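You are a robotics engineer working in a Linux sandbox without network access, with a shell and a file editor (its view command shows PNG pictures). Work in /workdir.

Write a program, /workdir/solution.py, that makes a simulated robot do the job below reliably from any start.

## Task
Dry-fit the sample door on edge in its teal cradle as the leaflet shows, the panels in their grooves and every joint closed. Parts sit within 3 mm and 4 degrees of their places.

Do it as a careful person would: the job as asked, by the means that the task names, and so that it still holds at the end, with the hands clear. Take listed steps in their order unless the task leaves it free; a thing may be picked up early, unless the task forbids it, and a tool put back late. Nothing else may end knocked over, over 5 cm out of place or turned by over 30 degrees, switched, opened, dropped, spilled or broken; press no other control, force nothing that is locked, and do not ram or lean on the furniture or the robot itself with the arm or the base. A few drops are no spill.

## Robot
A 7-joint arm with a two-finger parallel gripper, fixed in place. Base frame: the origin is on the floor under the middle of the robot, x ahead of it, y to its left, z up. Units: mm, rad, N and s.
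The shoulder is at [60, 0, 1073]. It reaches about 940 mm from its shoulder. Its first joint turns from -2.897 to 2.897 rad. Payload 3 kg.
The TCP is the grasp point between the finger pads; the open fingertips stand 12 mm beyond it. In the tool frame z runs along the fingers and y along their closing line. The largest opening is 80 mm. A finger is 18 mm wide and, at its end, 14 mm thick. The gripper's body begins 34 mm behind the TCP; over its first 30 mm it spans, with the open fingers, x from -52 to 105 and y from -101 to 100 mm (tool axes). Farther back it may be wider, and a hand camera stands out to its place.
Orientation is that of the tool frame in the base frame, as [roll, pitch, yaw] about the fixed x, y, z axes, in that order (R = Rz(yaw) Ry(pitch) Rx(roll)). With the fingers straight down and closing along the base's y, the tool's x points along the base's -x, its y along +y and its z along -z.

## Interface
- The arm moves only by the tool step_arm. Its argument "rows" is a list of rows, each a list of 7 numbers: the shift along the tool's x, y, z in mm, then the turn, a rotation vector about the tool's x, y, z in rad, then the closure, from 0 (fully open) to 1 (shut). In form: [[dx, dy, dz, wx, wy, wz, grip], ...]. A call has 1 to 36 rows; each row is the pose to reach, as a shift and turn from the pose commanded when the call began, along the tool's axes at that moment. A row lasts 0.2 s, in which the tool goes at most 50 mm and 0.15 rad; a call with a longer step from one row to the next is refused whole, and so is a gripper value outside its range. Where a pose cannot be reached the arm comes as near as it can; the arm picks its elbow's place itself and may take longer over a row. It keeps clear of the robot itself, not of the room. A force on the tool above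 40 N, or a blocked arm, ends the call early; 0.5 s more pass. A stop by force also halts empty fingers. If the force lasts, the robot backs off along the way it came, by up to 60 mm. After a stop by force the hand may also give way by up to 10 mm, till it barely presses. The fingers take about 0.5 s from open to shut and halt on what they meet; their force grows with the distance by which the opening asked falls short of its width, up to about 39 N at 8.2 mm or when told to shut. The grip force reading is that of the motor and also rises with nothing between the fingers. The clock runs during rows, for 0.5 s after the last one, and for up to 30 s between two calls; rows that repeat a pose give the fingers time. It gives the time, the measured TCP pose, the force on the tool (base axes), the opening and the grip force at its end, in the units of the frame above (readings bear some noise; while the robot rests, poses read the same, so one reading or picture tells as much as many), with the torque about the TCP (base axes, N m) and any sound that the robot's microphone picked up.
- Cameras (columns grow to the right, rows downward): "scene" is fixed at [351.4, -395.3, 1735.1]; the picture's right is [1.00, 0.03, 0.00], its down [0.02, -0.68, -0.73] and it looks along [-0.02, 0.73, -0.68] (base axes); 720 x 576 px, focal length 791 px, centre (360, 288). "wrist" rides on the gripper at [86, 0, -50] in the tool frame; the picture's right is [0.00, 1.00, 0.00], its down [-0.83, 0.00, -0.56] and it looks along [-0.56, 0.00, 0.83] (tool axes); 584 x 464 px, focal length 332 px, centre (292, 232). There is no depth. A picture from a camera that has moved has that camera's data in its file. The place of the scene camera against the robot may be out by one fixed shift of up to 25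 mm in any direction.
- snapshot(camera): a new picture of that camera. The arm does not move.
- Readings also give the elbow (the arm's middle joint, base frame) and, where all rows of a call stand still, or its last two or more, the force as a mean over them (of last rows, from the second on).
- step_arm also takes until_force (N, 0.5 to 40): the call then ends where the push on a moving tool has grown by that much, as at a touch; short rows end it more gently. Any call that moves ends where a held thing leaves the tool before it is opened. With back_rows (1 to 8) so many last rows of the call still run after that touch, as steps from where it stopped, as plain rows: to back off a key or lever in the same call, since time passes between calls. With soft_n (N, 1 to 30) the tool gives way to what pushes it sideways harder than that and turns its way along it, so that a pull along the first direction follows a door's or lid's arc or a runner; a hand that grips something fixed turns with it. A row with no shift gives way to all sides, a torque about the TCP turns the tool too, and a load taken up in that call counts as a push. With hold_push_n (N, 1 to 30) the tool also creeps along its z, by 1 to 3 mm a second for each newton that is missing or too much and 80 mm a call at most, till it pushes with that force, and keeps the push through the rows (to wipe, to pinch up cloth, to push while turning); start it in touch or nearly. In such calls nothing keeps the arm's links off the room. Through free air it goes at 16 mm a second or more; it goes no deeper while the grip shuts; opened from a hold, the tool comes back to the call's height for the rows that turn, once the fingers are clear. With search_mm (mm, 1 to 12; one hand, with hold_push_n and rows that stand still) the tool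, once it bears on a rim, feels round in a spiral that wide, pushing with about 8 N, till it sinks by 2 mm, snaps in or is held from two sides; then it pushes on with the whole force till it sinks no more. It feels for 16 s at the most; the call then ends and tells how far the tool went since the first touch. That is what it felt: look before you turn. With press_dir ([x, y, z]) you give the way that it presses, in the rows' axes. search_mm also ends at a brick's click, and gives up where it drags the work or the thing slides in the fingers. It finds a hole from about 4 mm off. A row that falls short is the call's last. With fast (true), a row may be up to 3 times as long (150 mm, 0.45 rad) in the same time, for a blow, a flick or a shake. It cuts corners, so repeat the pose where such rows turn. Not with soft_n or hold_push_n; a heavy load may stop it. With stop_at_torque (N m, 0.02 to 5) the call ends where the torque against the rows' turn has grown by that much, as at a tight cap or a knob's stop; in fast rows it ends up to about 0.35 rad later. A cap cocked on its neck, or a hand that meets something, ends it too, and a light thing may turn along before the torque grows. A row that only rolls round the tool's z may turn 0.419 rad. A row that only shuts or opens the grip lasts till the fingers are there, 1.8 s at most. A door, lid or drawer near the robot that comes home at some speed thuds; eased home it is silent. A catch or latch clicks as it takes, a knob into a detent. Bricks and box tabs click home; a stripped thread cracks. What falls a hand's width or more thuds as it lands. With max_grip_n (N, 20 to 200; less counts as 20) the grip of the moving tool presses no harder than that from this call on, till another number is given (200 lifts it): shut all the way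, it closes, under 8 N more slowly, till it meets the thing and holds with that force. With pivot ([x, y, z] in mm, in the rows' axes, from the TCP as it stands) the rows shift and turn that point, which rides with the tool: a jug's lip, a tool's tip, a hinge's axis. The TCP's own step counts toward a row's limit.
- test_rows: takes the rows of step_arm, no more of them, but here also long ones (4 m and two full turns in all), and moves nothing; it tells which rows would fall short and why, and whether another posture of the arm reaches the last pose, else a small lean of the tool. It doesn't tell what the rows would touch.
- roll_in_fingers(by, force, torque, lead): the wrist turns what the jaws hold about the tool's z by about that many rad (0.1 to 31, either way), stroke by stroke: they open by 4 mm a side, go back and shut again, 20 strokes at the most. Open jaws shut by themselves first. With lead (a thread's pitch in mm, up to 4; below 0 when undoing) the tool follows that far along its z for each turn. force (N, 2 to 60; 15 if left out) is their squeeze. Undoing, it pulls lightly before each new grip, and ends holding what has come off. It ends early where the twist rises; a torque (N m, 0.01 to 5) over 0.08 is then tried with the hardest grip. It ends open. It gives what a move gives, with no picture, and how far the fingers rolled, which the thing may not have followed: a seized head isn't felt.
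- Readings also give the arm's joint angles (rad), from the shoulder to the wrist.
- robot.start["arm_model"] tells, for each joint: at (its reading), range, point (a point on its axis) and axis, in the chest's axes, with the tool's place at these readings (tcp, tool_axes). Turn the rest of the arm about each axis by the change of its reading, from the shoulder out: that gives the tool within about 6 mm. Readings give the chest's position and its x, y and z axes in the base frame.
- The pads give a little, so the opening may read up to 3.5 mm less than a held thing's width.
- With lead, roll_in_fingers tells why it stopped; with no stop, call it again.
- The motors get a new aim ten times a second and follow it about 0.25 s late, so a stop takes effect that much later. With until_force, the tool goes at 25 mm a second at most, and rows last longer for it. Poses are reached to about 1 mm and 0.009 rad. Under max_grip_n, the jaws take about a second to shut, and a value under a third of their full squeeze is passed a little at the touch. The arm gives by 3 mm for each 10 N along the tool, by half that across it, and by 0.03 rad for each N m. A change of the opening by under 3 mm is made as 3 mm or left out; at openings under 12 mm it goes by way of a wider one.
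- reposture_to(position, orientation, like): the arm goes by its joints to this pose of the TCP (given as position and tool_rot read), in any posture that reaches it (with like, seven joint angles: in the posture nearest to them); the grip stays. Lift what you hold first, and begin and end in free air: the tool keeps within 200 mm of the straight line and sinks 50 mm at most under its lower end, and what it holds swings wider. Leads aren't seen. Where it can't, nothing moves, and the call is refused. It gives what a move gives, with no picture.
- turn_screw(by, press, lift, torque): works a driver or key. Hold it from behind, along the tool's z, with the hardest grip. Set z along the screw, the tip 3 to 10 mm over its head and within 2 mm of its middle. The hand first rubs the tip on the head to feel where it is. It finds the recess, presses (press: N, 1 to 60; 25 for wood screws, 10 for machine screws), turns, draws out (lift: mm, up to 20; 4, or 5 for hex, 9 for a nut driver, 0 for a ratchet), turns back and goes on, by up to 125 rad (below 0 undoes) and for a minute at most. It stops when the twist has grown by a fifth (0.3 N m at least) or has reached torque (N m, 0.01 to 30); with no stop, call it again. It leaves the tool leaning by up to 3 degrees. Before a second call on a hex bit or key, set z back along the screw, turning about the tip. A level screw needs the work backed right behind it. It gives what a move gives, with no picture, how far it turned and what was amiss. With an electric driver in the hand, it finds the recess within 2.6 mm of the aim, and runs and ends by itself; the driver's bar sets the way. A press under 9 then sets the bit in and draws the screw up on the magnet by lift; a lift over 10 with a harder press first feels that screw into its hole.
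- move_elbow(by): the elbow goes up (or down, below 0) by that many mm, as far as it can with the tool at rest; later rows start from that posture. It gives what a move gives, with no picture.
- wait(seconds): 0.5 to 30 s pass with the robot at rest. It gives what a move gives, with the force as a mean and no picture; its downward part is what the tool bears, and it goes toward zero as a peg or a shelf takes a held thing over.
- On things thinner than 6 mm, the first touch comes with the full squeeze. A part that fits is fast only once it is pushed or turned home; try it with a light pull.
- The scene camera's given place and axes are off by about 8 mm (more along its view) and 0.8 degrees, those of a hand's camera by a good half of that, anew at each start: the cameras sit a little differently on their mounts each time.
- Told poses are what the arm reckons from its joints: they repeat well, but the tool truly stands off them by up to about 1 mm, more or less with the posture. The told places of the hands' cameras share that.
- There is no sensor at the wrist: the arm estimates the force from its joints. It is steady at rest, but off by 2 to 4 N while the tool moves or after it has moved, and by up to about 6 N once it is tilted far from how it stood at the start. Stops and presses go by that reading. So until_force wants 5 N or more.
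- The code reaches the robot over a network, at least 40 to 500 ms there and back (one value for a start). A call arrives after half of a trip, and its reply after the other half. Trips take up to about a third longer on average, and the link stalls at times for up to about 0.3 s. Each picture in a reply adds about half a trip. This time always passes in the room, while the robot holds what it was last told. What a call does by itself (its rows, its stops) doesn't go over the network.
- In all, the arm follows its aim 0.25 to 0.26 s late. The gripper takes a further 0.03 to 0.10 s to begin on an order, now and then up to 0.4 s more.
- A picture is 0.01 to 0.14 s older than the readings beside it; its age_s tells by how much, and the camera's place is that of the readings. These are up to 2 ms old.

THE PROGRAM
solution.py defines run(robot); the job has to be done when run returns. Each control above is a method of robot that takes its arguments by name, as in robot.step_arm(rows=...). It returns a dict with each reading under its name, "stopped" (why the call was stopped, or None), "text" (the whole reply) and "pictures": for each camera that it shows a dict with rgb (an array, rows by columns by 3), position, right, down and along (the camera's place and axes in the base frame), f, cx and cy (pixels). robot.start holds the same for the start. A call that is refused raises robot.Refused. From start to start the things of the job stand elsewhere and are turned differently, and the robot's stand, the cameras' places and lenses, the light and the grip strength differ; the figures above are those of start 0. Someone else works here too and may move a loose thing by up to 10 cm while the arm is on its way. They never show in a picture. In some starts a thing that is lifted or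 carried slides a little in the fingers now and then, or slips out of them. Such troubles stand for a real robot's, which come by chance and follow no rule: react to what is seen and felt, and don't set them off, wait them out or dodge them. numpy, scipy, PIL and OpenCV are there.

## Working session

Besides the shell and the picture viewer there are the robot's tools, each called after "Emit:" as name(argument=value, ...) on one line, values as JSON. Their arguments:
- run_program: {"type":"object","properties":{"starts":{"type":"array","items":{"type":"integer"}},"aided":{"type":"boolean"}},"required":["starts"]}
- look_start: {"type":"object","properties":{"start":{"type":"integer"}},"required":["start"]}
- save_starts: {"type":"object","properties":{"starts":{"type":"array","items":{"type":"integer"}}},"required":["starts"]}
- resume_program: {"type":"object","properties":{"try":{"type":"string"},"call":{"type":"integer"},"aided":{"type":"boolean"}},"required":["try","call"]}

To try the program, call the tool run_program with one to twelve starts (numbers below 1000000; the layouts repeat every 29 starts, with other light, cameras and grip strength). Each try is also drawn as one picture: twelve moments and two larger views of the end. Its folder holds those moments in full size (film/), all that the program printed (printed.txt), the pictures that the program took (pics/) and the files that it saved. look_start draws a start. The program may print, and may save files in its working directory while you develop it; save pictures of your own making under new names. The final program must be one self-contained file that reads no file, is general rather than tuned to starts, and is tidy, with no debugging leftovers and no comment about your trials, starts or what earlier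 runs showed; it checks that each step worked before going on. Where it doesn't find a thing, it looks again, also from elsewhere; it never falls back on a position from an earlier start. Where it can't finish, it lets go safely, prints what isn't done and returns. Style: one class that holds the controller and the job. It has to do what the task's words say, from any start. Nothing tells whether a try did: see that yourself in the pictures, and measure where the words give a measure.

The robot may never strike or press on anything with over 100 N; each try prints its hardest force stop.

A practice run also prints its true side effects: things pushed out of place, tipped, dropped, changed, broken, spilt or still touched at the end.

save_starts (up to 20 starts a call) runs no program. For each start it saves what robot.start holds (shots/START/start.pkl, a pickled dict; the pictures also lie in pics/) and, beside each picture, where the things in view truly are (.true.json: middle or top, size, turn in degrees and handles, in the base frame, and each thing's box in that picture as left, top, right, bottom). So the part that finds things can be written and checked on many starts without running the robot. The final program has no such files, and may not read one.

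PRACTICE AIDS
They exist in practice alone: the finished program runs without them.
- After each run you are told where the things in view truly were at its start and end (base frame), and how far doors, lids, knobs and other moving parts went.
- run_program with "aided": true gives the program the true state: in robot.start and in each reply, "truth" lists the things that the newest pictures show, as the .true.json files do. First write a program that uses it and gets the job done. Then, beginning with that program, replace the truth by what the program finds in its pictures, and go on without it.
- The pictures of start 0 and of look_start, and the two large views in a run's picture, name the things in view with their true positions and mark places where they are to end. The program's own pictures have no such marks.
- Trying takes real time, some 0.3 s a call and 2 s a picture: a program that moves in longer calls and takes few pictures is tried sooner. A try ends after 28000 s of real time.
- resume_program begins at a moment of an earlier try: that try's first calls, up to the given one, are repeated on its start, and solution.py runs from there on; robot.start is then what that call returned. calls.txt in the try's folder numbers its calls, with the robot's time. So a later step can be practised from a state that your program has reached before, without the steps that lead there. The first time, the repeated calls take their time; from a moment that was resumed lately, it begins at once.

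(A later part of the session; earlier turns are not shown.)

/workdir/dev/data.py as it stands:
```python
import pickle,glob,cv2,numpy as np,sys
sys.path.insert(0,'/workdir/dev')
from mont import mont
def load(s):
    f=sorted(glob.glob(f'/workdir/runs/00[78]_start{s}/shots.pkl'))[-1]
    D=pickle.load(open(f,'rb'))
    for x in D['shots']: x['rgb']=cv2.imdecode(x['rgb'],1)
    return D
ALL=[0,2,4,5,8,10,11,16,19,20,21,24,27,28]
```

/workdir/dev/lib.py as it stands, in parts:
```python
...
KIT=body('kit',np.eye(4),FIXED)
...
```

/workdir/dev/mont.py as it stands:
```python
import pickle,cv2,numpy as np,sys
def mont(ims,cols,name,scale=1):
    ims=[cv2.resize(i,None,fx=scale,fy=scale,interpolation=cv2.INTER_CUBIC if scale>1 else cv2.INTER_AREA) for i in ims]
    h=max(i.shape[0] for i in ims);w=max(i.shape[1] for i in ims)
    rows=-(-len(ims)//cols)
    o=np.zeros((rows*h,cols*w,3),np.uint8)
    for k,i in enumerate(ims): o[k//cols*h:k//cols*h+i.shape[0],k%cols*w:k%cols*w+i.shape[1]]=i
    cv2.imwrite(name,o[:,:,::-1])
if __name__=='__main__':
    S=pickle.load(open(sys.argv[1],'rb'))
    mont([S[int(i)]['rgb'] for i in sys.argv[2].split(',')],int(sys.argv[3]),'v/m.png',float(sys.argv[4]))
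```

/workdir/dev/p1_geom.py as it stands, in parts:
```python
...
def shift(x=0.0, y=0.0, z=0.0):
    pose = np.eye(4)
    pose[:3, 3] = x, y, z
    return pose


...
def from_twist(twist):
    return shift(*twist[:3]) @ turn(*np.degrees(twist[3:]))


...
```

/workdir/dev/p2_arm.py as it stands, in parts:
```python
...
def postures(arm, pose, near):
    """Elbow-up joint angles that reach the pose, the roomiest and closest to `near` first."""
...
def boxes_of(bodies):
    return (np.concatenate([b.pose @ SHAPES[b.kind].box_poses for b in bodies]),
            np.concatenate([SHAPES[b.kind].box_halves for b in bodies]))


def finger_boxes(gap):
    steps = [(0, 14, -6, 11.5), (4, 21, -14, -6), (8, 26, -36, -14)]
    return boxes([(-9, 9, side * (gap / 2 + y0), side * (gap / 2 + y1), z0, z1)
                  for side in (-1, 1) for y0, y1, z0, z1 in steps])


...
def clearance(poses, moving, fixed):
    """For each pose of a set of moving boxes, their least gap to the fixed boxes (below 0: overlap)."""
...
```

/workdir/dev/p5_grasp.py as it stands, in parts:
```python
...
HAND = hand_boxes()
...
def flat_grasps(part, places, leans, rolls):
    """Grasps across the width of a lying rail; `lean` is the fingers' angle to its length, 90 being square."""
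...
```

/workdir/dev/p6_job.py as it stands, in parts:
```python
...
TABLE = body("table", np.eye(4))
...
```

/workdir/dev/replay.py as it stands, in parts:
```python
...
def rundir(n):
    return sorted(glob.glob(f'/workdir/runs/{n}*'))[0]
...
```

View /workdir/v/m.png

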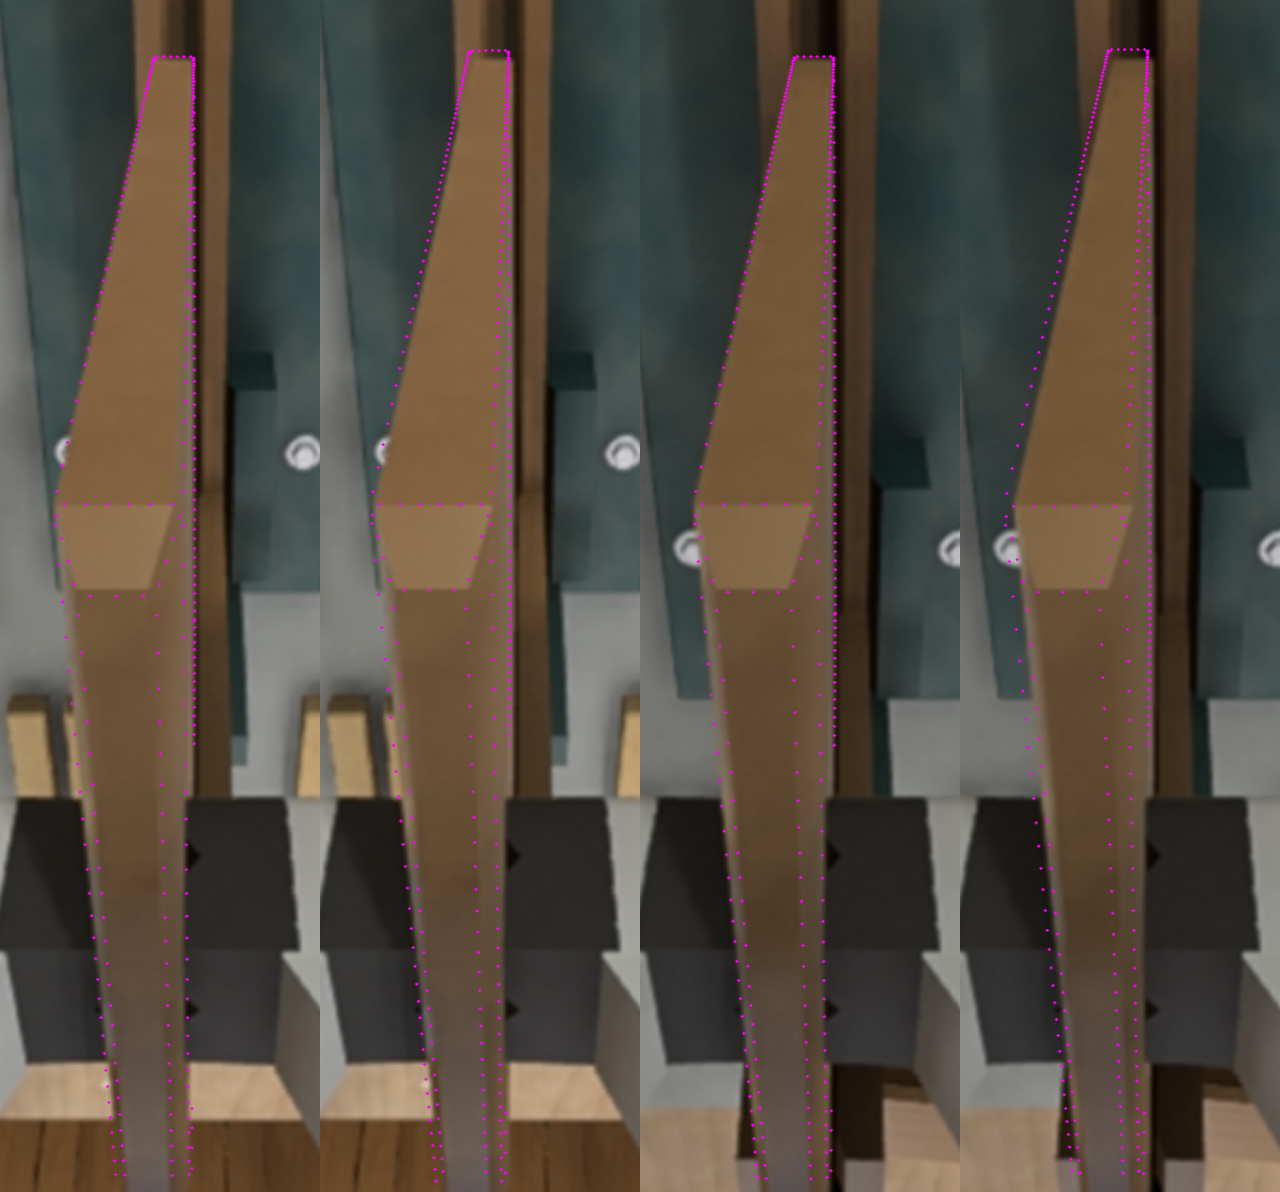

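```bash
cd /workdir/dev; cat > t12.py <<'E'
from replay import *
from lib import shift,turn,inv,to_twist,from_twist,Rotation
for run in ('011','010'):
  R=pickle.load(open(rundir(run)+'/rec.pkl','rb'))
  def P(p,r):
    T=shift(*p);T[:3,:3]=Rotation.from_euler('xyz',r).as_matrix();return T
  cmd=None;E=[]
  for i,(n,kw,r) in enumerate(R['calls']):
    if n=='snapshot' or isinstance(r,str): continue
    M=P(r['position'],r['tool_rot'])
    if n=='reposture_to': cmd=P(kw['position'],kw['orientation'])
    elif cmd is not None: cmd=cmd@from_twist(np.array(kw['rows'][-1][:6]))
    if r['stopped']: cmd=None
    if cmd is not None:
        e=np.r_[M[:3,3]-cmd[:3,3],np.degrees(Rotation.from_matrix(M[:3,:3]@cmd[:3,:3].T).as_rotvec())]
        if run=='011' and i<112: print(i+1,n[:4],len(kw.get('rows',[])),round(np.linalg.norm(kw['rows'][-1][:3]),1) if 'rows' in kw else '',e,r['time_s'])
        if abs(r['force'][2])<4: E.append(e)
  E=np.array(E);print(E.mean(0),E.std(0),(E[1:]-E[:-1]).std(0))
E
python t12.py
```

```text
1 repo 0  [ 0.53 -0.63  0.26  0.15 -0.02  0.07] 3.1
3 repo 0  [-0.96  0.02 -0.07 -0.01 -0.28  0.03] 5.5
5 repo 0  [ 0.14 -0.28 -0.03  0.09 -0.01  0.06] 12.1
7 repo 0  [ 0.54 -0.47 -0.03  0.    0.08  0.01] 14.9
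9 repo 0  [ 0.27  0.58 -0.04 -0.21  0.07 -0.07] 22.4
11 repo 0  [-0.02  0.36  0.19  0.1  -0.04  0.12] 35.2
13 step 2 0.0 [-0.12  0.36  0.19  0.1  -0.04  0.06] 37.0
14 step 2 39.7 [ 0.13  0.01  0.07  0.13 -0.16  0.05] 38.1
15 step 1 0.5 [ 0.15 -0.51 -0.06  0.16 -0.29  0.03] 39.1
16 step 1 0.5 [ 0.27 -0.03 -0.29  0.1   0.07 -0.04] 40.1
17 step 8 29.8 [ 0.27  0.29 -0.61  0.05  0.03 -0.06] 42.4
18 step 1 0.4 [ 0.3   0.57 -0.64 -0.01 -0.02 -0.07] 43.4
19 step 2 0.0 [ 0.2   0.07 -0.64 -0.01 -0.02 -0.07] 44.7
20 step 9 70.0 [-0.64 -0.71  0.06 -0.09 -0.1  -0.07] 47.3
21 repo 0  [-0.51  0.36 -0.01  0.14 -0.32  0.14] 48.9
22 step 2 40.0 [ 0.42  0.01  0.17  0.15 -0.03 -0.23] 50.1
25 step 8 57.9 [ 0.26 -0.18 -0.41  0.07 -0.09  0.04] 53.2
28 step 1 2.3 [ 0.54 -0.26 -0.11 -0.09  0.11 -0.13] 55.3
29 step 1 0.4 [ 0.31 -0.76  0.19 -0.25  0.15 -0.31] 56.2
30 step 1 0.6 [ 0.89 -0.55 -0.02 -0.13  0.07  0.03] 57.2
35 repo 0  [-0.3   0.33  0.44 -0.08 -0.23 -0.16] 70.3
37 repo 0  [-0.65  0.12  0.15 -0.05 -0.04 -0.12] 74.0
39 step 2 0.0 [-0.35  0.12  0.25 -0.03  0.01 -0.23] 75.8
40 step 2 39.5 [-0.06  0.28  0.07 -0.18 -0.02  0.2 ] 76.9
41 step 1 0.4 [ 0.34  0.16 -0.21  0.13  0.04  0.01] 77.9
42 step 1 0.5 [ 0.14 -0.16  0.11 -0.09  0.03 -0.15] 78.8
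43 step 8 30.3 [-0.16 -0.23  0.13  0.1   0.01  0.09] 81.4
44 step 1 0.3 [-0.15 -0.45 -0.15  0.15  0.04  0.17] 82.3
45 step 1 0.4 [-0.14 -0.67 -0.33  0.19  0.06  0.25] 83.3
46 step 2 0.0 [-0.14 -0.47 -0.03 -0.23  0.07 -0.15] 85.1
47 step 9 70.0 [ 0.03 -0.28 -0.13 -0.23  0.07 -0.15] 87.7
48 step 2 40.0 [-0.14 -0.61  0.37 -0.23  0.07 -0.04] 88.9
49 repo 0  [-0.44  0.54 -0.46 -0.23 -0.12 -0.15] 93.0
50 step 2 39.5 [ 0.12 -0.27 -0.31  0.04 -0.15 -0.23] 94.1
53 step 5 38.9 [-0.49  0.01  0.61 -0.21 -0.22 -0.07] 96.7
56 step 1 2.9 [-0.58 -0.52 -0.28  0.1   0.02 -0.11] 98.4
57 step 1 1.0 [ 0.63  0.57  0.14 -0.14  0.21 -0.21] 99.4
58 step 1 1.7 [-0.38 -0.05  0.65  0.16 -0.11 -0.32] 100.3
64 repo 0  [-0.42 -0.15 -0.08  0.   -0.15  0.16] 112.5
66 repo 0  [ 0.27  0.15 -0.16 -0.03 -0.06  0.26] 116.8
68 step 2 0.0 [ 0.17  0.15 -0.26 -0.11  0.02  0.15] 118.5
69 step 2 38.1 [ 0.38  0.07 -0.17 -0.15 -0.16 -0.09] 119.7
70 step 1 0.2 [ 0.49 -0.33 -0.17 -0.15  0.19  0.2 ] 120.6
71 step 1 0.4 [ 0.01  0.26 -0.27 -0.15 -0.04 -0.04] 121.6
72 step 8 29.9 [-0.35  0.38 -0.18 -0.23 -0.17 -0.27] 123.9
73 step 1 0.4 [-0.22  0.57  0.42  0.17  0.09  0.12] 125.0
74 step 1 0.6 [ 0.01  0.16 -0.08 -0.04  0.24 -0.12] 125.9
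75 step 1 0.7 [-0.17 -0.35 -0.68 -0.19 -0.07 -0.24] 126.9
76 step 2 0.0 [-0.07 -0.05 -0.18 -0.11 -0.15  0.17] 128.2
77 step 9 70.0 [-0.17 -0.1   0.32 -0.23 -0.19  0.22] 130.8
78 repo 0  [-0.96  0.18  0.27  0.14 -0.    0.14] 132.7
79 step 4 90.3 [ 0.1  -0.93  0.04  0.15 -0.04  0.17] 134.2
82 step 6 43.7 [ 0.27 -0.11 -0.18  0.15 -0.07  0.12] 137.0
85 step 1 2.1 [-0.34  0.29 -0.38  0.26 -0.1   0.17] 138.8
86 step 1 0.7 [ 0.06 -0.02  0.03 -0.04 -0.12 -0.25] 139.7
87 step 1 0.6 [ 0.05 -0.13 -0.77  0.06 -0.15 -0.04] 140.7
88 step 12 17.2 [ 0.6   0.48  4.43  0.25 -0.1   0.  ] 143.8
89 step 1 0.7 [ 0.4   0.28  5.13  0.34 -0.18  0.  ] 144.8
90 step 7 14.0 [ 2.4  -0.53  5.75  0.44 -0.21 -0.01] 146.9
95 repo 0  [-0.02  0.25 -0.28 -0.16  0.09  0.03] 156.5
97 repo 0  [ 0.22  0.28  0.26  0.12 -0.06  0.05] 159.9
99 step 2 0.0 [-0.08 -0.02 -0.04  0.12 -0.06 -0.06] 161.9
100 step 2 40.0 [-0.1  -0.05  0.06 -0.01  0.24 -0.14] 163.1
101 step 1 0.2 [-0.26 -0.26  0.05 -0.23  0.05 -0.22] 164.0
102 step 1 0.3 [-0.11  0.22 -0.05  0.06 -0.06  0.16] 165.0
103 step 8 29.9 [ 0.57 -0.07  0.44 -0.08 -0.33  0.08] 167.3
104 step 1 0.9 [ 0.22  0.11 -0.36 -0.29  0.05  0.01] 168.3
105 step 1 0.9 [-0.42  0.49  0.63 -0.09 -0.14 -0.07] 169.2
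106 step 1 1.2 [-0.37 -0.23 -0.17  0.06  0.12 -0.15] 170.2
107 step 2 0.0 [-0.17 -0.23 -0.17  0.1   0.08 -0.15] 171.5
108 step 2 2.4 [ 0.03 -0.02  2.2   0.1   0.08 -0.15] 172.7
109 step 2 2.6 [ 1.73 -0.5   4.06  0.32  0.02  0.05] 173.8
[ 0.01 -0.06 -0.02 -0.01 -0.03  0.01] [0.35 0.34 0.37 0.14 0.12 0.15] [0.47 0.44 0.51 0.16 0.16 0.19]
[ 0.1  -0.07 -0.03  0.01  0.01  0.  ] [0.41 0.3  0.72 0.14 0.17 0.14] [0.49 0.42 1.05 0.15 0.19 0.17]
```

```bash
cd /workdir/dev; cat > t13.py <<'E'
from lib import *
LY=pickle.load(open('cache/layouts.pkl','rb'))
kit,B,L,arm,q0=LY[9]
b=[x for x in B if x.kind=='end rail'][0]; others=[KIT,TABLE,L]+[c for c in B if c is not b]
obs=boxes_of(others)
for g in flat_grasps(b,(20,-20,30,-30,40,-40),(90,80,70,100),(0,)):
    if g.opening!=53 or abs(g.cost*3%1.5-1)>.01 and 0: continue
    T=b.pose@g.pose
    if T[2,3]<17.5 or T[1,3]>100: continue
    Q=postures(arm,kit@T,q0)
    print(T[:3,3],T[:3,0],clearance(T,finger_boxes(53),obs),[round(clearance(T,(HAND[0][i:i+1],HAND[1][i:i+1]),obs)[0]) for i in range(7)],Q[:1])
E
python t13.py
```

```text
[-191.93   85.35   18.69] [ 0.1  -0.99  0.03] [-0.2] [7, 23, 42, 22, 1, 39, -11] [array([ 0.49,  1.32,  0.03,  0.75, -0.02,  1.1 ,  0.4 ])]
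[-191.94   85.43   21.19] [ 0.1  -0.99  0.03] [-0.2] [9, 25, 42, 24, 4, 42, -11] [array([ 0.49,  1.31,  0.03,  0.76, -0.02,  1.11,  0.4 ])]
[-191.93   85.35   18.69] [ 0.1  -0.97  0.21] [-4.94] [3, 18, 38, 22, 15, 53, -6] []
[-191.94   85.43   21.19] [ 0.1  -0.97  0.21] [-4.51] [5, 20, 40, 23, 17, 55, -4] []
[-191.93   85.35   18.69] [ 0.1  -0.92  0.37] [-9.8] [-2, 14, 34, 20, 30, 44, 7] []
[-191.94   85.43   21.19] [ 0.1  -0.92  0.37] [-8.95] [0, 16, 36, 20, 33, 46, 10] []
[-191.93   85.35   18.69] [ 0.1  -0.98 -0.14] [0.46] [9, 25, 29, 21, -10, 27, -11] [array([ 0.59,  1.16, -0.12,  1.11,  0.07,  0.75,  0.4 ])]
[-191.94   85.43   21.19] [ 0.1  -0.98 -0.14] [0.38] [11, 27, 29, 24, -9, 29, -11] [array([ 0.59,  1.15, -0.12,  1.11,  0.07,  0.76,  0.4 ])]
[-190.89   75.41   19.04] [ 0.1  -0.99  0.03] [7.24] [7, 23, 32, 22, 1, 39, -11] [array([ 0.49,  1.24,  0.04,  0.89, -0.02,  1.04,  0.41])]
[-190.9    75.49   21.54] [ 0.1  -0.99  0.03] [9.51] [10, 26, 32, 24, 4, 42, -11] [array([ 0.49,  1.24,  0.04,  0.9 , -0.02,  1.04,  0.41])]
[-190.89   75.41   19.04] [ 0.1  -0.97  0.21] [4.86] [3, 18, 36, 21, 13, 51, -6] []
[-190.9    75.49   21.54] [ 0.1  -0.97  0.21] [5.29] [5, 20, 39, 22, 16, 54, -3] []
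[-190.89   75.41   19.04] [ 0.1  -0.92  0.37] [-0.44] [-2, 11, 31, 19, 27, 53, 8] []
[-190.9    75.49   21.54] [ 0.1  -0.92  0.37] [0.41] [0, 13, 33, 20, 29, 54, 10] []
[-190.89   75.41   19.04] [ 0.1  -0.98 -0.14] [6.4] [10, 25, 19, 22, -10, 27, -11] [array([ 0.51,  1.11,  0.02,  1.18, -0.11,  0.72,  0.49])]
[-190.9    75.49   21.54] [ 0.1  -0.98 -0.14] [8.9] [13, 25, 19, 24, -10, 29, -11] [array([ 0.51,  1.11,  0.02,  1.19, -0.11,  0.72,  0.49])]
[-189.85   65.47   19.39] [ 0.1  -0.99  0.03] [7.58] [8, 23, 22, 22, 1, 39, -11] [array([ 0.49,  1.19,  0.04,  1.  , -0.03,  0.99,  0.42])]
[-189.85   65.56   21.89] [ 0.1  -0.99  0.03] [9.51] [10, 26, 22, 24, 4, 42, -10] [array([ 0.49,  1.18,  0.04,  1.01, -0.03,  0.99,  0.42])]
[-189.85   65.47   19.39] [ 0.1  -0.97  0.21] [6.27] [3, 18, 35, 20, 11, 49, -5] []
[-189.85   65.56   21.89] [ 0.1  -0.97  0.21] [8.77] [6, 20, 35, 21, 14, 52, -3] []
[-189.85   65.47   19.39] [ 0.1  -0.92  0.37] [5.36] [-2, 11, 28, 18, 23, 61, 8] []
[-189.85   65.56   21.89] [ 0.1  -0.92  0.37] [7.86] [1, 14, 30, 19, 26, 63, 11] []
[-189.85   65.47   19.39] [ 0.1  -0.98 -0.14] [6.75] [12, 15, 9, 23, -10, 27, -4] [array([ 0.51,  1.08,  0.02,  1.25, -0.11,  0.69,  0.5 ])]
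[-189.85   65.56   21.89] [ 0.1  -0.98 -0.14] [9.25] [15, 15, 10, 26, -9, 30, -4] [array([ 0.51,  1.07,  0.02,  1.25, -0.11,  0.69,  0.5 ])]
[-191.93   85.35   18.69] [-0.1   0.99 -0.03] [-0.2] [7, 23, 42, 20, 48, 39, 31] [array([ 0.5 ,  1.32,  0.02,  0.75, -0.01,  1.11, -2.74])]
[-191.94   85.43   21.19] [-0.1   0.99 -0.03] [-0.2] [9, 25, 42, 20, 50, 42, 32] [array([ 0.5 ,  1.31,  0.02,  0.75, -0.01,  1.11, -2.74])]
[-191.93   85.35   18.69] [-0.1   0.98  0.14] [0.46] [9, 25, 29, 8, 47, 27, 50] [array([ 0.51,  1.15,  0.01,  1.11, -0.09,  0.76, -2.67])]
[-191.94   85.43   21.19] [-0.1   0.98  0.14] [0.38] [11, 27, 29, 8, 50, 29, 51] [array([ 0.51,  1.15,  0.01,  1.11, -0.09,  0.76, -2.67])]
[-191.93   85.35   18.69] [-0.1   0.95  0.31] [-1.13] [10, 24, 14, -5, 50, 11, 58] [array([ 0.55,  1.09, -0.05,  1.29, -0.19,  0.48, -2.55])]
[-191.94   85.43   21.19] [-0.1   0.95  0.31] [-1.21] [13, 24, 15, -5, 52, 14, 60] [array([ 0.55,  1.08, -0.05,  1.3 , -0.19,  0.48, -2.55])]
[-191.93   85.35   18.69] [-0.1   0.97 -0.21] [-4.94] [3, 18, 38, 29, 32, 53, 12] []
[-191.94   85.43   21.19] [-0.1   0.97 -0.21] [-4.51] [5, 20, 40, 29, 33, 55, 13] []
[-190.89   75.41   19.04] [-0.1   0.99 -0.03] [7.24] [7, 23, 32, 10, 48, 39, 40] [array([ 0.5 ,  1.24,  0.02,  0.89, -0.01,  1.04, -2.73])]
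[-190.9    75.49   21.54] [-0.1   0.99 -0.03] [9.51] [10, 26, 32, 10, 50, 42, 41] [array([ 0.5 ,  1.24,  0.02,  0.9 , -0.01,  1.04, -2.73])]
[-190.89   75.41   19.04] [-0.1   0.98  0.14] [6.4] [10, 25, 19, -2, 48, 27, 50] [array([ 0.51,  1.11,  0.01,  1.18, -0.1 ,  0.72, -2.66])]
[-190.9    75.49   21.54] [-0.1   0.98  0.14] [8.9] [13, 25, 19, -2, 50, 29, 53] [array([ 0.51,  1.11,  0.01,  1.19, -0.1 ,  0.72, -2.66])]
[-190.89   75.41   19.04] [-0.1   0.95  0.31] [5.32] [14, 14, 5, -12, 53, 12, 55] [array([ 0.56,  1.06, -0.05,  1.35, -0.2 ,  0.45, -2.54])]
[-190.9    75.49   21.54] [-0.1   0.95  0.31] [7.82] [16, 14, 5, -12, 55, 14, 58] [array([ 0.56,  1.05, -0.05,  1.36, -0.2 ,  0.46, -2.54])]
[-190.89   75.41   19.04] [-0.1   0.97 -0.21] [4.86] [3, 18, 36, 19, 36, 51, 21] []
[-190.9    75.49   21.54] [-0.1   0.97 -0.21] [5.29] [5, 20, 39, 19, 39, 54, 22] []
[-189.85   65.47   19.39] [-0.1   0.99 -0.03] [7.58] [8, 23, 22, 0, 48, 39, 41] [array([ 0.5 ,  1.19,  0.02,  1.  , -0.01,  0.99, -2.73])]
[-189.85   65.56   21.89] [-0.1   0.99 -0.03] [9.51] [10, 26, 22, 0, 50, 42, 43] [array([ 0.5 ,  1.18,  0.02,  1.  , -0.01,  0.99, -2.73])]
[-189.85   65.47   19.39] [-0.1   0.98  0.14] [6.75] [12, 15, 9, -12, 49, 27, 46] [array([ 0.52,  1.08,  0.01,  1.25, -0.1 ,  0.69, -2.65])]
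[-189.85   65.56   21.89] [-0.1   0.98  0.14] [9.25] [15, 15, 10, -11, 52, 30, 49] [array([ 0.52,  1.07,  0.01,  1.25, -0.1 ,  0.69, -2.65])]
[-189.85   65.47   19.39] [-0.1   0.95  0.31] [5.67] [15, 4, -5, -13, 56, 15, 53] [array([ 0.57,  1.03, -0.06,  1.41, -0.2 ,  0.43, -2.53])]
[-189.85   65.56   21.89] [-0.1   0.95  0.31] [8.17] [15, 4, -4, -13, 57, 17, 55] [array([ 0.57,  1.02, -0.06,  1.41, -0.2 ,  0.43, -2.53])]
[-189.85   65.47   19.39] [-0.1   0.97 -0.21] [6.27] [3, 18, 35, 9, 35, 49, 30] []
[-189.85   65.56   21.89] [-0.1   0.97 -0.21] [8.77] [6, 20, 35, 9, 37, 52, 31] []
```

```bash
cd /workdir/dev; ls -la; cat build.sh; cat p1_geom.py; cat p2_arm.py
```

```text
total 196
drwxr-xr-x 3 agent agent  4096 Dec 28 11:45 .
drwxr-xr-x 8 agent agent  4096 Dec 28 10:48 ..
-rw-r--r-- 1 agent agent  2009 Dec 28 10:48 base.py
-rwxr-xr-x 1 agent agent   365 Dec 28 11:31 build.sh
drwxr-xr-x 2 agent agent  4096 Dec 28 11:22 cache
-rw-r--r-- 1 agent agent   243 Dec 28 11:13 cache.py
-rw-r--r-- 1 agent agent  1910 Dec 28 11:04 collect.py
-rw-r--r-- 1 agent agent   327 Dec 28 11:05 data.py
-rw-r--r-- 1 agent agent  1150 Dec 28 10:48 ex1.py
-rw-r--r-- 1 agent agent   911 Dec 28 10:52 ex2.py
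-rw-r--r-- 1 agent agent  2840 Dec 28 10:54 kin.py
-rw-r--r-- 1 agent agent  1813 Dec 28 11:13 lib.py
-rw-r--r-- 1 agent agent  5378 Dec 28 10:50 meas.py
-rw-r--r-- 1 agent agent  5522 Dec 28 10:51 meas2.py
-rw-r--r-- 1 agent agent   629 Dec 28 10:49 mont.py
-rw-r--r-- 1 agent agent  6584 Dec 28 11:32 p1_geom.py
-rw-r--r-- 1 agent agent  6215 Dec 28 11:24 p2_arm.py
-rw-r--r-- 1 agent agent  9560 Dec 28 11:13 p3_vis.py
-rw-r--r-- 1 agent agent  8604 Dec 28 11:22 p4_find.py
-rw-r--r-- 1 agent agent  2457 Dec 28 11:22 p5_grasp.py
-rw-r--r-- 1 agent agent 19680 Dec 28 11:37 p6_job.py
-rw-r--r-- 1 agent agent  2608 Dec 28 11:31 replay.py
-rw-r--r-- 1 agent agent   774 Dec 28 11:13 t1.py
-rw-r--r-- 1 agent agent   516 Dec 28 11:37 t10.py
-rw-r--r-- 1 agent agent   249 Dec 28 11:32 t11.py
-rw-r--r-- 1 agent agent   957 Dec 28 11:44 t12.py
-rw-r--r-- 1 agent agent   570 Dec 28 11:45 t13.py
-rw-r--r-- 1 agent agent  1214 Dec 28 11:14 t2.py
-rw-r--r-- 1 agent agent  2063 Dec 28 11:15 t3.py
-rw-r--r-- 1 agent agent   803 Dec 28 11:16 t4.py
-rw-r--r-- 1 agent agent   956 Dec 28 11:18 t5.py
-rw-r--r-- 1 agent agent  1208 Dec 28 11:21 t6.py
-rw-r--r-- 1 agent agent  1235 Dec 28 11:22 t7.py
-rw-r--r-- 1 agent agent  1863 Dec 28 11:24 t8.py
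-rw-r--r-- 1 agent agent  1157 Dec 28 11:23 t9.py
-rw-r--r-- 1 agent agent  1711 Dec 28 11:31 tail.py
-rw-r--r-- 1 agent agent  1207 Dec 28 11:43 tr.py
#!/bin/bash
cd /workdir/dev; python - <<'P'
import glob,ast,zlib,base64
s=''.join(open(f).read() for f in sorted(glob.glob('p[0-9]_*.py')))+open('tail.py').read()
ast.parse(s)
open('../solution.py','w').write(s+f"import zlib,base64\n_SRC=zlib.decompress(base64.b64decode({base64.b64encode(zlib.compress(s.encode()))!r})).decode()\n")
print(s.count('\n'),'lines')
P
"""Dry-fits the sample door in its cradle, in the order of the leaflet.

Poses are 4x4 matrices in mm. The kit frame has its origin on the board under the middle of the
cradle, x along the door (to the right, seen from the robot), y away from the robot and z up.
The frames of the parts lie as the kit frame does when the part stands in the door.
"""
from itertools import product
from types import SimpleNamespace

import cv2
import numpy as np
from scipy.spatial import ConvexHull
from scipy.spatial.transform import Rotation


# ---------------------------------------------------------------- poses

def shift(x=0.0, y=0.0, z=0.0):
    pose = np.eye(4)
    pose[:3, 3] = x, y, z
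    return pose


def turn(x=0.0, y=0.0, z=0.0):
    """Rotation by a rotation vector given in degrees."""
    pose = np.eye(4)
    pose[:3, :3] = cv2.Rodrigues(np.radians([x, y, z], dtype=float))[0]
    return pose


def from_twist(twist):
    return shift(*twist[:3]) @ turn(*np.degrees(twist[3:]))


def to_twist(pose):
    return np.r_[pose[:3, 3], Rotation.from_matrix(pose[:3, :3]).as_rotvec()]


def inv(pose):
    return np.linalg.inv(pose)


def apply(pose, points):
    return np.asarray(points, float) @ pose[:3, :3].T + pose[:3, 3]


def apart(a, b):
    """Distance in mm and angle in degrees between two poses."""
    twist = to_twist(inv(a) @ b)
    return np.linalg.norm(twist[:3]), np.degrees(np.linalg.norm(twist[3:]))


# ---------------------------------------------------------------- shapes

def prism(outline, low, high, axis):
    """Corners and edges of an outline drawn out along an axis."""
    n = len(outline)
    corners = np.array([np.insert(np.array(p, float), axis, t) for t in (low, high) for p in outline])
    pairs = [(k + i, k + (i + 1) % n) for k in (0, n) for i in range(n)] + [(i, i + n) for i in range(n)]
    return corners, corners[np.array(pairs)]


def block(x0, x1, y0, y1, z0, z1):
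    return prism([(y0, z0), (y1, z0), (y1, z1), (y0, z1)], x0, x1, 0)


def loft(levels):
    """Corners and edges of a solid through rectangles given as (half width, half thickness, z)."""
    rings = np.array([[(x, y, z), (-x, y, z), (-x, -y, z), (x, -y, z)] for x, y, z in levels], float)
    pairs = (rings, np.roll(rings, 1, 1)), (rings[:-1], rings[1:])
    return rings.reshape(-1, 3), np.concatenate([np.stack(pair, 2).reshape(-1, 2, 3) for pair in pairs])


def make_shape(prisms, spacing=3.0):
    """Points along the edges for fitting, hull planes for hiding and boxes for keeping clear."""
    points, directions, numbers = [], [], []
    for number, (a, b) in enumerate(np.concatenate([edges for _, edges in prisms])):
        length = np.linalg.norm(b - a)
        n = int(min(length / spacing, 12 + length / (3 * spacing)))
        points += [a + (b - a) * (i + 0.5) / n for i in range(n)]
        directions += [(b - a) / length] * n
        numbers += [number] * n
    bounds = np.array([(corners.min(0), corners.max(0)) for corners, _ in prisms])
    return SimpleNamespace(
        points=np.array(points), directions=np.array(directions), numbers=np.array(numbers),
        corners=[corners for corners, _ in prisms],
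        hulls=[np.unique(ConvexHull(corners).equations.round(5), axis=0) for corners, _ in prisms],
        box_poses=np.array([shift(*middle) for middle in bounds.mean(1)]),
        box_halves=(bounds[:, 1] - bounds[:, 0]) / 2)


def grooved_outline(low_groove, high_groove):
    """Section (width, thickness) of a stile or rail."""
    plain = [(22.5, -9.5), (22.5, 9.5)]
    grooved = [(22.5, -9.5), (22.5, -4.45), (12.5, -3.3), (12.5, 3.3), (22.5, 4.45), (22.5, 9.5)]
    return (grooved if high_groove else plain) + [(-w, -t) for w, t in (grooved if low_groove else plain)]


def rail_shape(two_grooves):
    tenons = [prism([(-3.2, end * 55), (3.2, end * 55), (1.9, end * 64), (-1.9, end * 64)],
                    -12.5 if two_grooves else -22.5, 12.5, 0) for end in (-1, 1)]
    return make_shape([prism(grooved_outline(two_grooves, True), -55, 55, 2)] + tenons)


def slot(x, y, half_length, height):
    return [block(x - half_length, x + half_length, y + side * 3.3, y + side * 18, 0, height) for side in (-1, 1)]


def kit_shape():
    prisms = [block(-440, 440, -160, 160, -12, 0), block(-185, 185, -45, 45, 0, CRADLE_FLOOR)]
    for end in (-1, 1):
        prisms.append(prism([(end * 160.6, CRADLE_FLOOR), (end * 178, CRADLE_FLOOR), (end * 178, 90),
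                             (end * 166.6, 90), (end * 160.6, 69)], -16, 16, 1))
        for side in (-1, 1):
            prisms.append(prism([(side * 10.2, CRADLE_FLOOR), (side * 24, CRADLE_FLOOR), (side * 24, 34),
                                 (side * 13, 34)], end * 95, end * 160, 0))
    for x, y in RAIL_HOLDERS:
        prisms += slot(x, y, 29.6, HOLDER_HEIGHT)
    for x, y in PANEL_STANDS:
        prisms += slot(x, y, 49.3, 33)
    return make_shape(prisms)


def finger_shape(gap):
    outlines = ([(0, 11), (14, 11), (14, -6), (0, -6)], [(8, -6), (15, -3), (26, -22), (26, -36), (18, -36), (18, -22)])
    return make_shape([prism([(side * (gap / 2 + y), z) for y, z in outline], -9.5, 9.5, 0)
                       for side in (-1, 1) for outline in outlines])


def pad_shape():
    """The straight edges that the hand camera sees of the open fingers' dark pads."""
    right = np.array([[(8.65, 42, 9.5), (8.65, 48, 9.5)], [(8.65, 49.4, -4.6), (8.65, 49.4, 7.5)],
                      [(-8.65, 42, -5.65), (-8.65, 47.5, -5.65)], [(-7, 48.45, -5.65), (7, 48.45, -5.65)]])
    edges = np.concatenate([right, right * [1, -1, 1]])
    shape = make_shape([(edges.reshape(-1, 3), edges)], 0.6)
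    shape.hulls = []
    return shape


CRADLE_FLOOR = 10.0
HOLDER_HEIGHT = 11.0
RAIL_HOLDERS = [(-270, -60), (-360, -60), (-270, 50)]
PANEL_STANDS = [(310, -60), (310, 50)]
SHAPES = {
    "kit": kit_shape(),
    "pads": pad_shape(),
    "table": make_shape([block(-900, 900, -300, 700, -60, -12)]),
    "leaflet": make_shape([block(-210, 210, 0, 1, 0, 305)]),
    "bottom stile": make_shape([prism([(t, w) for w, t in grooved_outline(False, True)], -160, 160, 0)]),
    "top stile": make_shape([prism([(t, w) for w, t in grooved_outline(True, False)], -160, 160, 0)]),
    "end rail": rail_shape(False),
    "mid rail": rail_shape(True),
    "rail": make_shape([block(-22.5, 22.5, -9.5, 9.5, -55, 55), block(-12.5, 12.5, -2.5, 2.5, -64, 64)]),
    "panel": make_shape([loft([(52.2, 1.8, -64.5), (55.2, 3, -61.5), (55.2, 3, 61.5), (52.2, 1.8, 64.5)])], 1.0),
}


def body(kind, pose, sigma=None):
    return SimpleNamespace(kind=kind, pose=pose, sigma=sigma)


# ---------------------------------------------------------------- kinematics

LEAST_ROOM = 0.1


def arm_model(start):
    model = start["arm_model"]
    chest = shift(*start["chest position"])
    chest[:3, :3] = np.array(start["chest axes"]).T
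    tool = shift(*model["tcp"])
    tool[:3, :3] = Rotation.from_matrix(np.array(model["tool_axes"]).T).as_matrix()
    axes = np.array(model["axis"]) @ chest[:3, :3].T
    axes /= np.linalg.norm(axes, axis=1, keepdims=True)
    low, high = np.array(model["range"]).T
    return SimpleNamespace(at=np.array(model["at"]), low=low, high=high, points=apply(chest, model["point"]),
                           axes=axes, cross=np.array([np.cross(np.eye(3), a) for a in axes]), tool=chest @ tool)


def forward(arm, joints):
    """Tool poses, joint points and joint axes for rows of joint angles."""
    chain = np.tile(np.eye(4), (len(joints), 1, 1))
    points, axes = [], []
    for j, cross in enumerate(arm.cross):
        points.append(chain[:, :3, :3] @ arm.points[j] + chain[:, :3, 3])
        axes.append(chain[:, :3, :3] @ arm.axes[j])
        angle = (joints[:, j] - arm.at[j])[:, None, None]
        chain[:, :3, :3] = chain[:, :3, :3] @ (np.eye(3) + np.sin(angle) * cross + (1 - np.cos(angle)) * cross @ cross)
        chain[:, :3, 3] = points[-1] - chain[:, :3, :3] @ arm.points[j]
    return chain @ arm.tool, np.stack(points, 1), np.stack(axes, 1)


def solve_joints(arm, poses, joints, steps=40, relax=0.3):
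    """Damped least squares that also eases away from the joint limits; gives joints and which ones arrived."""
    for step in range(steps):
        tool, points, axes = forward(arm, joints)
        spin = Rotation.from_matrix(poses[..., :3, :3] @ tool[:, :3, :3].transpose(0, 2, 1)).as_rotvec()
        error = np.c_[(poses[..., :3, 3] - tool[:, :3, 3]) / 300, spin][..., None]
        jac_t = np.concatenate([np.cross(axes, tool[:, None, :3, 3] - points) / 300, axes], 2)
        jac = jac_t.transpose(0, 2, 1)
        ease = np.exp((arm.low - joints) / 0.25) - np.exp((joints - arm.high) / 0.25)
        ease[:, 2] -= 0.15 * joints[:, 2]
        ease[:, 4] -= 0.03 * joints[:, 4]
        ease = ease[..., None] * relax * (step < steps - 8)
        change = (jac_t @ np.linalg.solve(jac @ jac_t + 1e-3 * np.eye(6), error - jac @ ease) + ease)[..., 0]
        change /= np.maximum(1, np.abs(change).max(1, keepdims=True) / 0.4)
        joints = np.clip(joints + change, arm.low, arm.high)
    return joints, np.linalg.norm(error[..., 0], axis=1) < 0.002


def joint_room(arm, joints):
    """The least distance to a joint limit or to the stretched elbow, in rad."""
    return np.minimum(np.minimum(joints - arm.low, arm.high - joints).min(-1), joints[..., 3] - 0.45)


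def postures(arm, pose, near):
    """Elbow-up joint angles that reach the pose, the roomiest and closest to `near` first."""
    reach = pose[:3, 3] - arm.points[0]
    heading = np.arctan2(reach[1], reach[0])
    seeds = [near] + [[heading - 0.8 * swing, 0.5, swing, 1.8, 0.0, 0.8, roll]
                      for swing in (-0.8, 0.0, 0.8) for roll in (-2.6, -0.8, 1.0)]
    joints, arrived = solve_joints(arm, pose, np.array(seeds))
    room = joint_room(arm, joints)
    heights = forward(arm, joints)[1][:, :, 2]
    elbow_up = heights[:, 3] > (heights[:, 1] + heights[:, 5]) / 2 + 20
    cost = 0.06 * np.abs(joints - near).sum(1) - 2 * np.minimum(room, 0.45) + 0.1 * np.abs(joints[:, 4])
    return [joints[i] for i in np.argsort(cost) if arrived[i] and elbow_up[i] and room[i] > LEAST_ROOM]



# ---------------------------------------------------------------- keeping clear

def boxes(bounds):
    """Poses and half sizes of boxes given as (x0, x1, y0, y1, z0, z1)."""
    bounds = np.array(bounds, float).reshape(-1, 3, 2)
    return np.array([shift(*middle) for middle in bounds.mean(2)]), np.ptp(bounds, axis=2) / 2


def boxes_of(bodies):
    return (np.concatenate([b.pose @ SHAPES[b.kind].box_poses for b in bodies]),
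            np.concatenate([SHAPES[b.kind].box_halves for b in bodies]))


def finger_boxes(gap):
    steps = [(0, 14, -6, 11.5), (4, 21, -14, -6), (8, 26, -36, -14)]
    return boxes([(-9, 9, side * (gap / 2 + y0), side * (gap / 2 + y1), z0, z1)
                  for side in (-1, 1) for y0, y1, z0, z1 in steps])


def hand_boxes():
    poses, halves = boxes([(-21, 21, -101, 101, -50, -34), (-26, 26, -101, 101, -70, -50),
                           (-31, 31, -102, 102, -108, -70), (-52, -28, -17, 17, -84, -44),
                           (30, 90, -13, 13, -105, -70), (-65, 65, -65, 65, -230, -108)])
    return np.concatenate([poses, [shift(91, 0, -66) @ turn(y=-34)]]), np.concatenate([halves, [[14, 14, 14]]])


def clearance(poses, moving, fixed):
    """For each pose of a set of moving boxes, their least gap to the fixed boxes (below 0: overlap)."""
    (own, a), (others, b) = moving, fixed
    relative = inv(others) @ (np.reshape(poses, (-1, 1, 4, 4)) @ own)[:, :, None]
    rot, t = relative[..., :3, :3], relative[..., :3, 3:]
    size, a, b = np.abs(rot), a[:, None, None, :], b[:, :, None]
    faces = np.maximum(np.abs(t[..., 0]) - b[..., 0] - (size * a).sum(-1),
                       np.abs((rot * t).sum(-2)) - a[..., 0, :] - (size * b).sum(-2))
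    one, two = [1, 2, 0], [2, 0, 1]
    edges = (np.abs(t[..., two, :] * rot[..., one, :] - t[..., one, :] * rot[..., two, :])
             - b[..., one, :] * size[..., two, :] - b[..., two, :] * size[..., one, :]
             - a[..., one] * size[..., two] - a[..., two] * size[..., one]) / np.sqrt(np.maximum(1 - rot ** 2, 1e-4))
    return np.maximum(faces.max(-1), np.where(size < 0.999, edges, -np.inf).max((-1, -2))).min((1, 2))


def gap_between(bodies, others):
    return clearance(np.eye(4), boxes_of(bodies), boxes_of(others))[0]


def link_clearance(points, fixed):
    """The same for the forearm and the wrist, given the joint points of each posture."""
    balls = np.stack([points[:, 3], (points[:, 3] + points[:, 5]) / 2, points[:, 5], points[:, 6]], 1)
    local = np.einsum("mij,nkj->nkmi", inv(fixed[0])[:, :3], np.dstack([balls, np.ones(balls.shape[:2])]))
    return np.linalg.norm(np.maximum(np.abs(local) - fixed[1], 0), axis=-1).min((1, 2)) - 70
```

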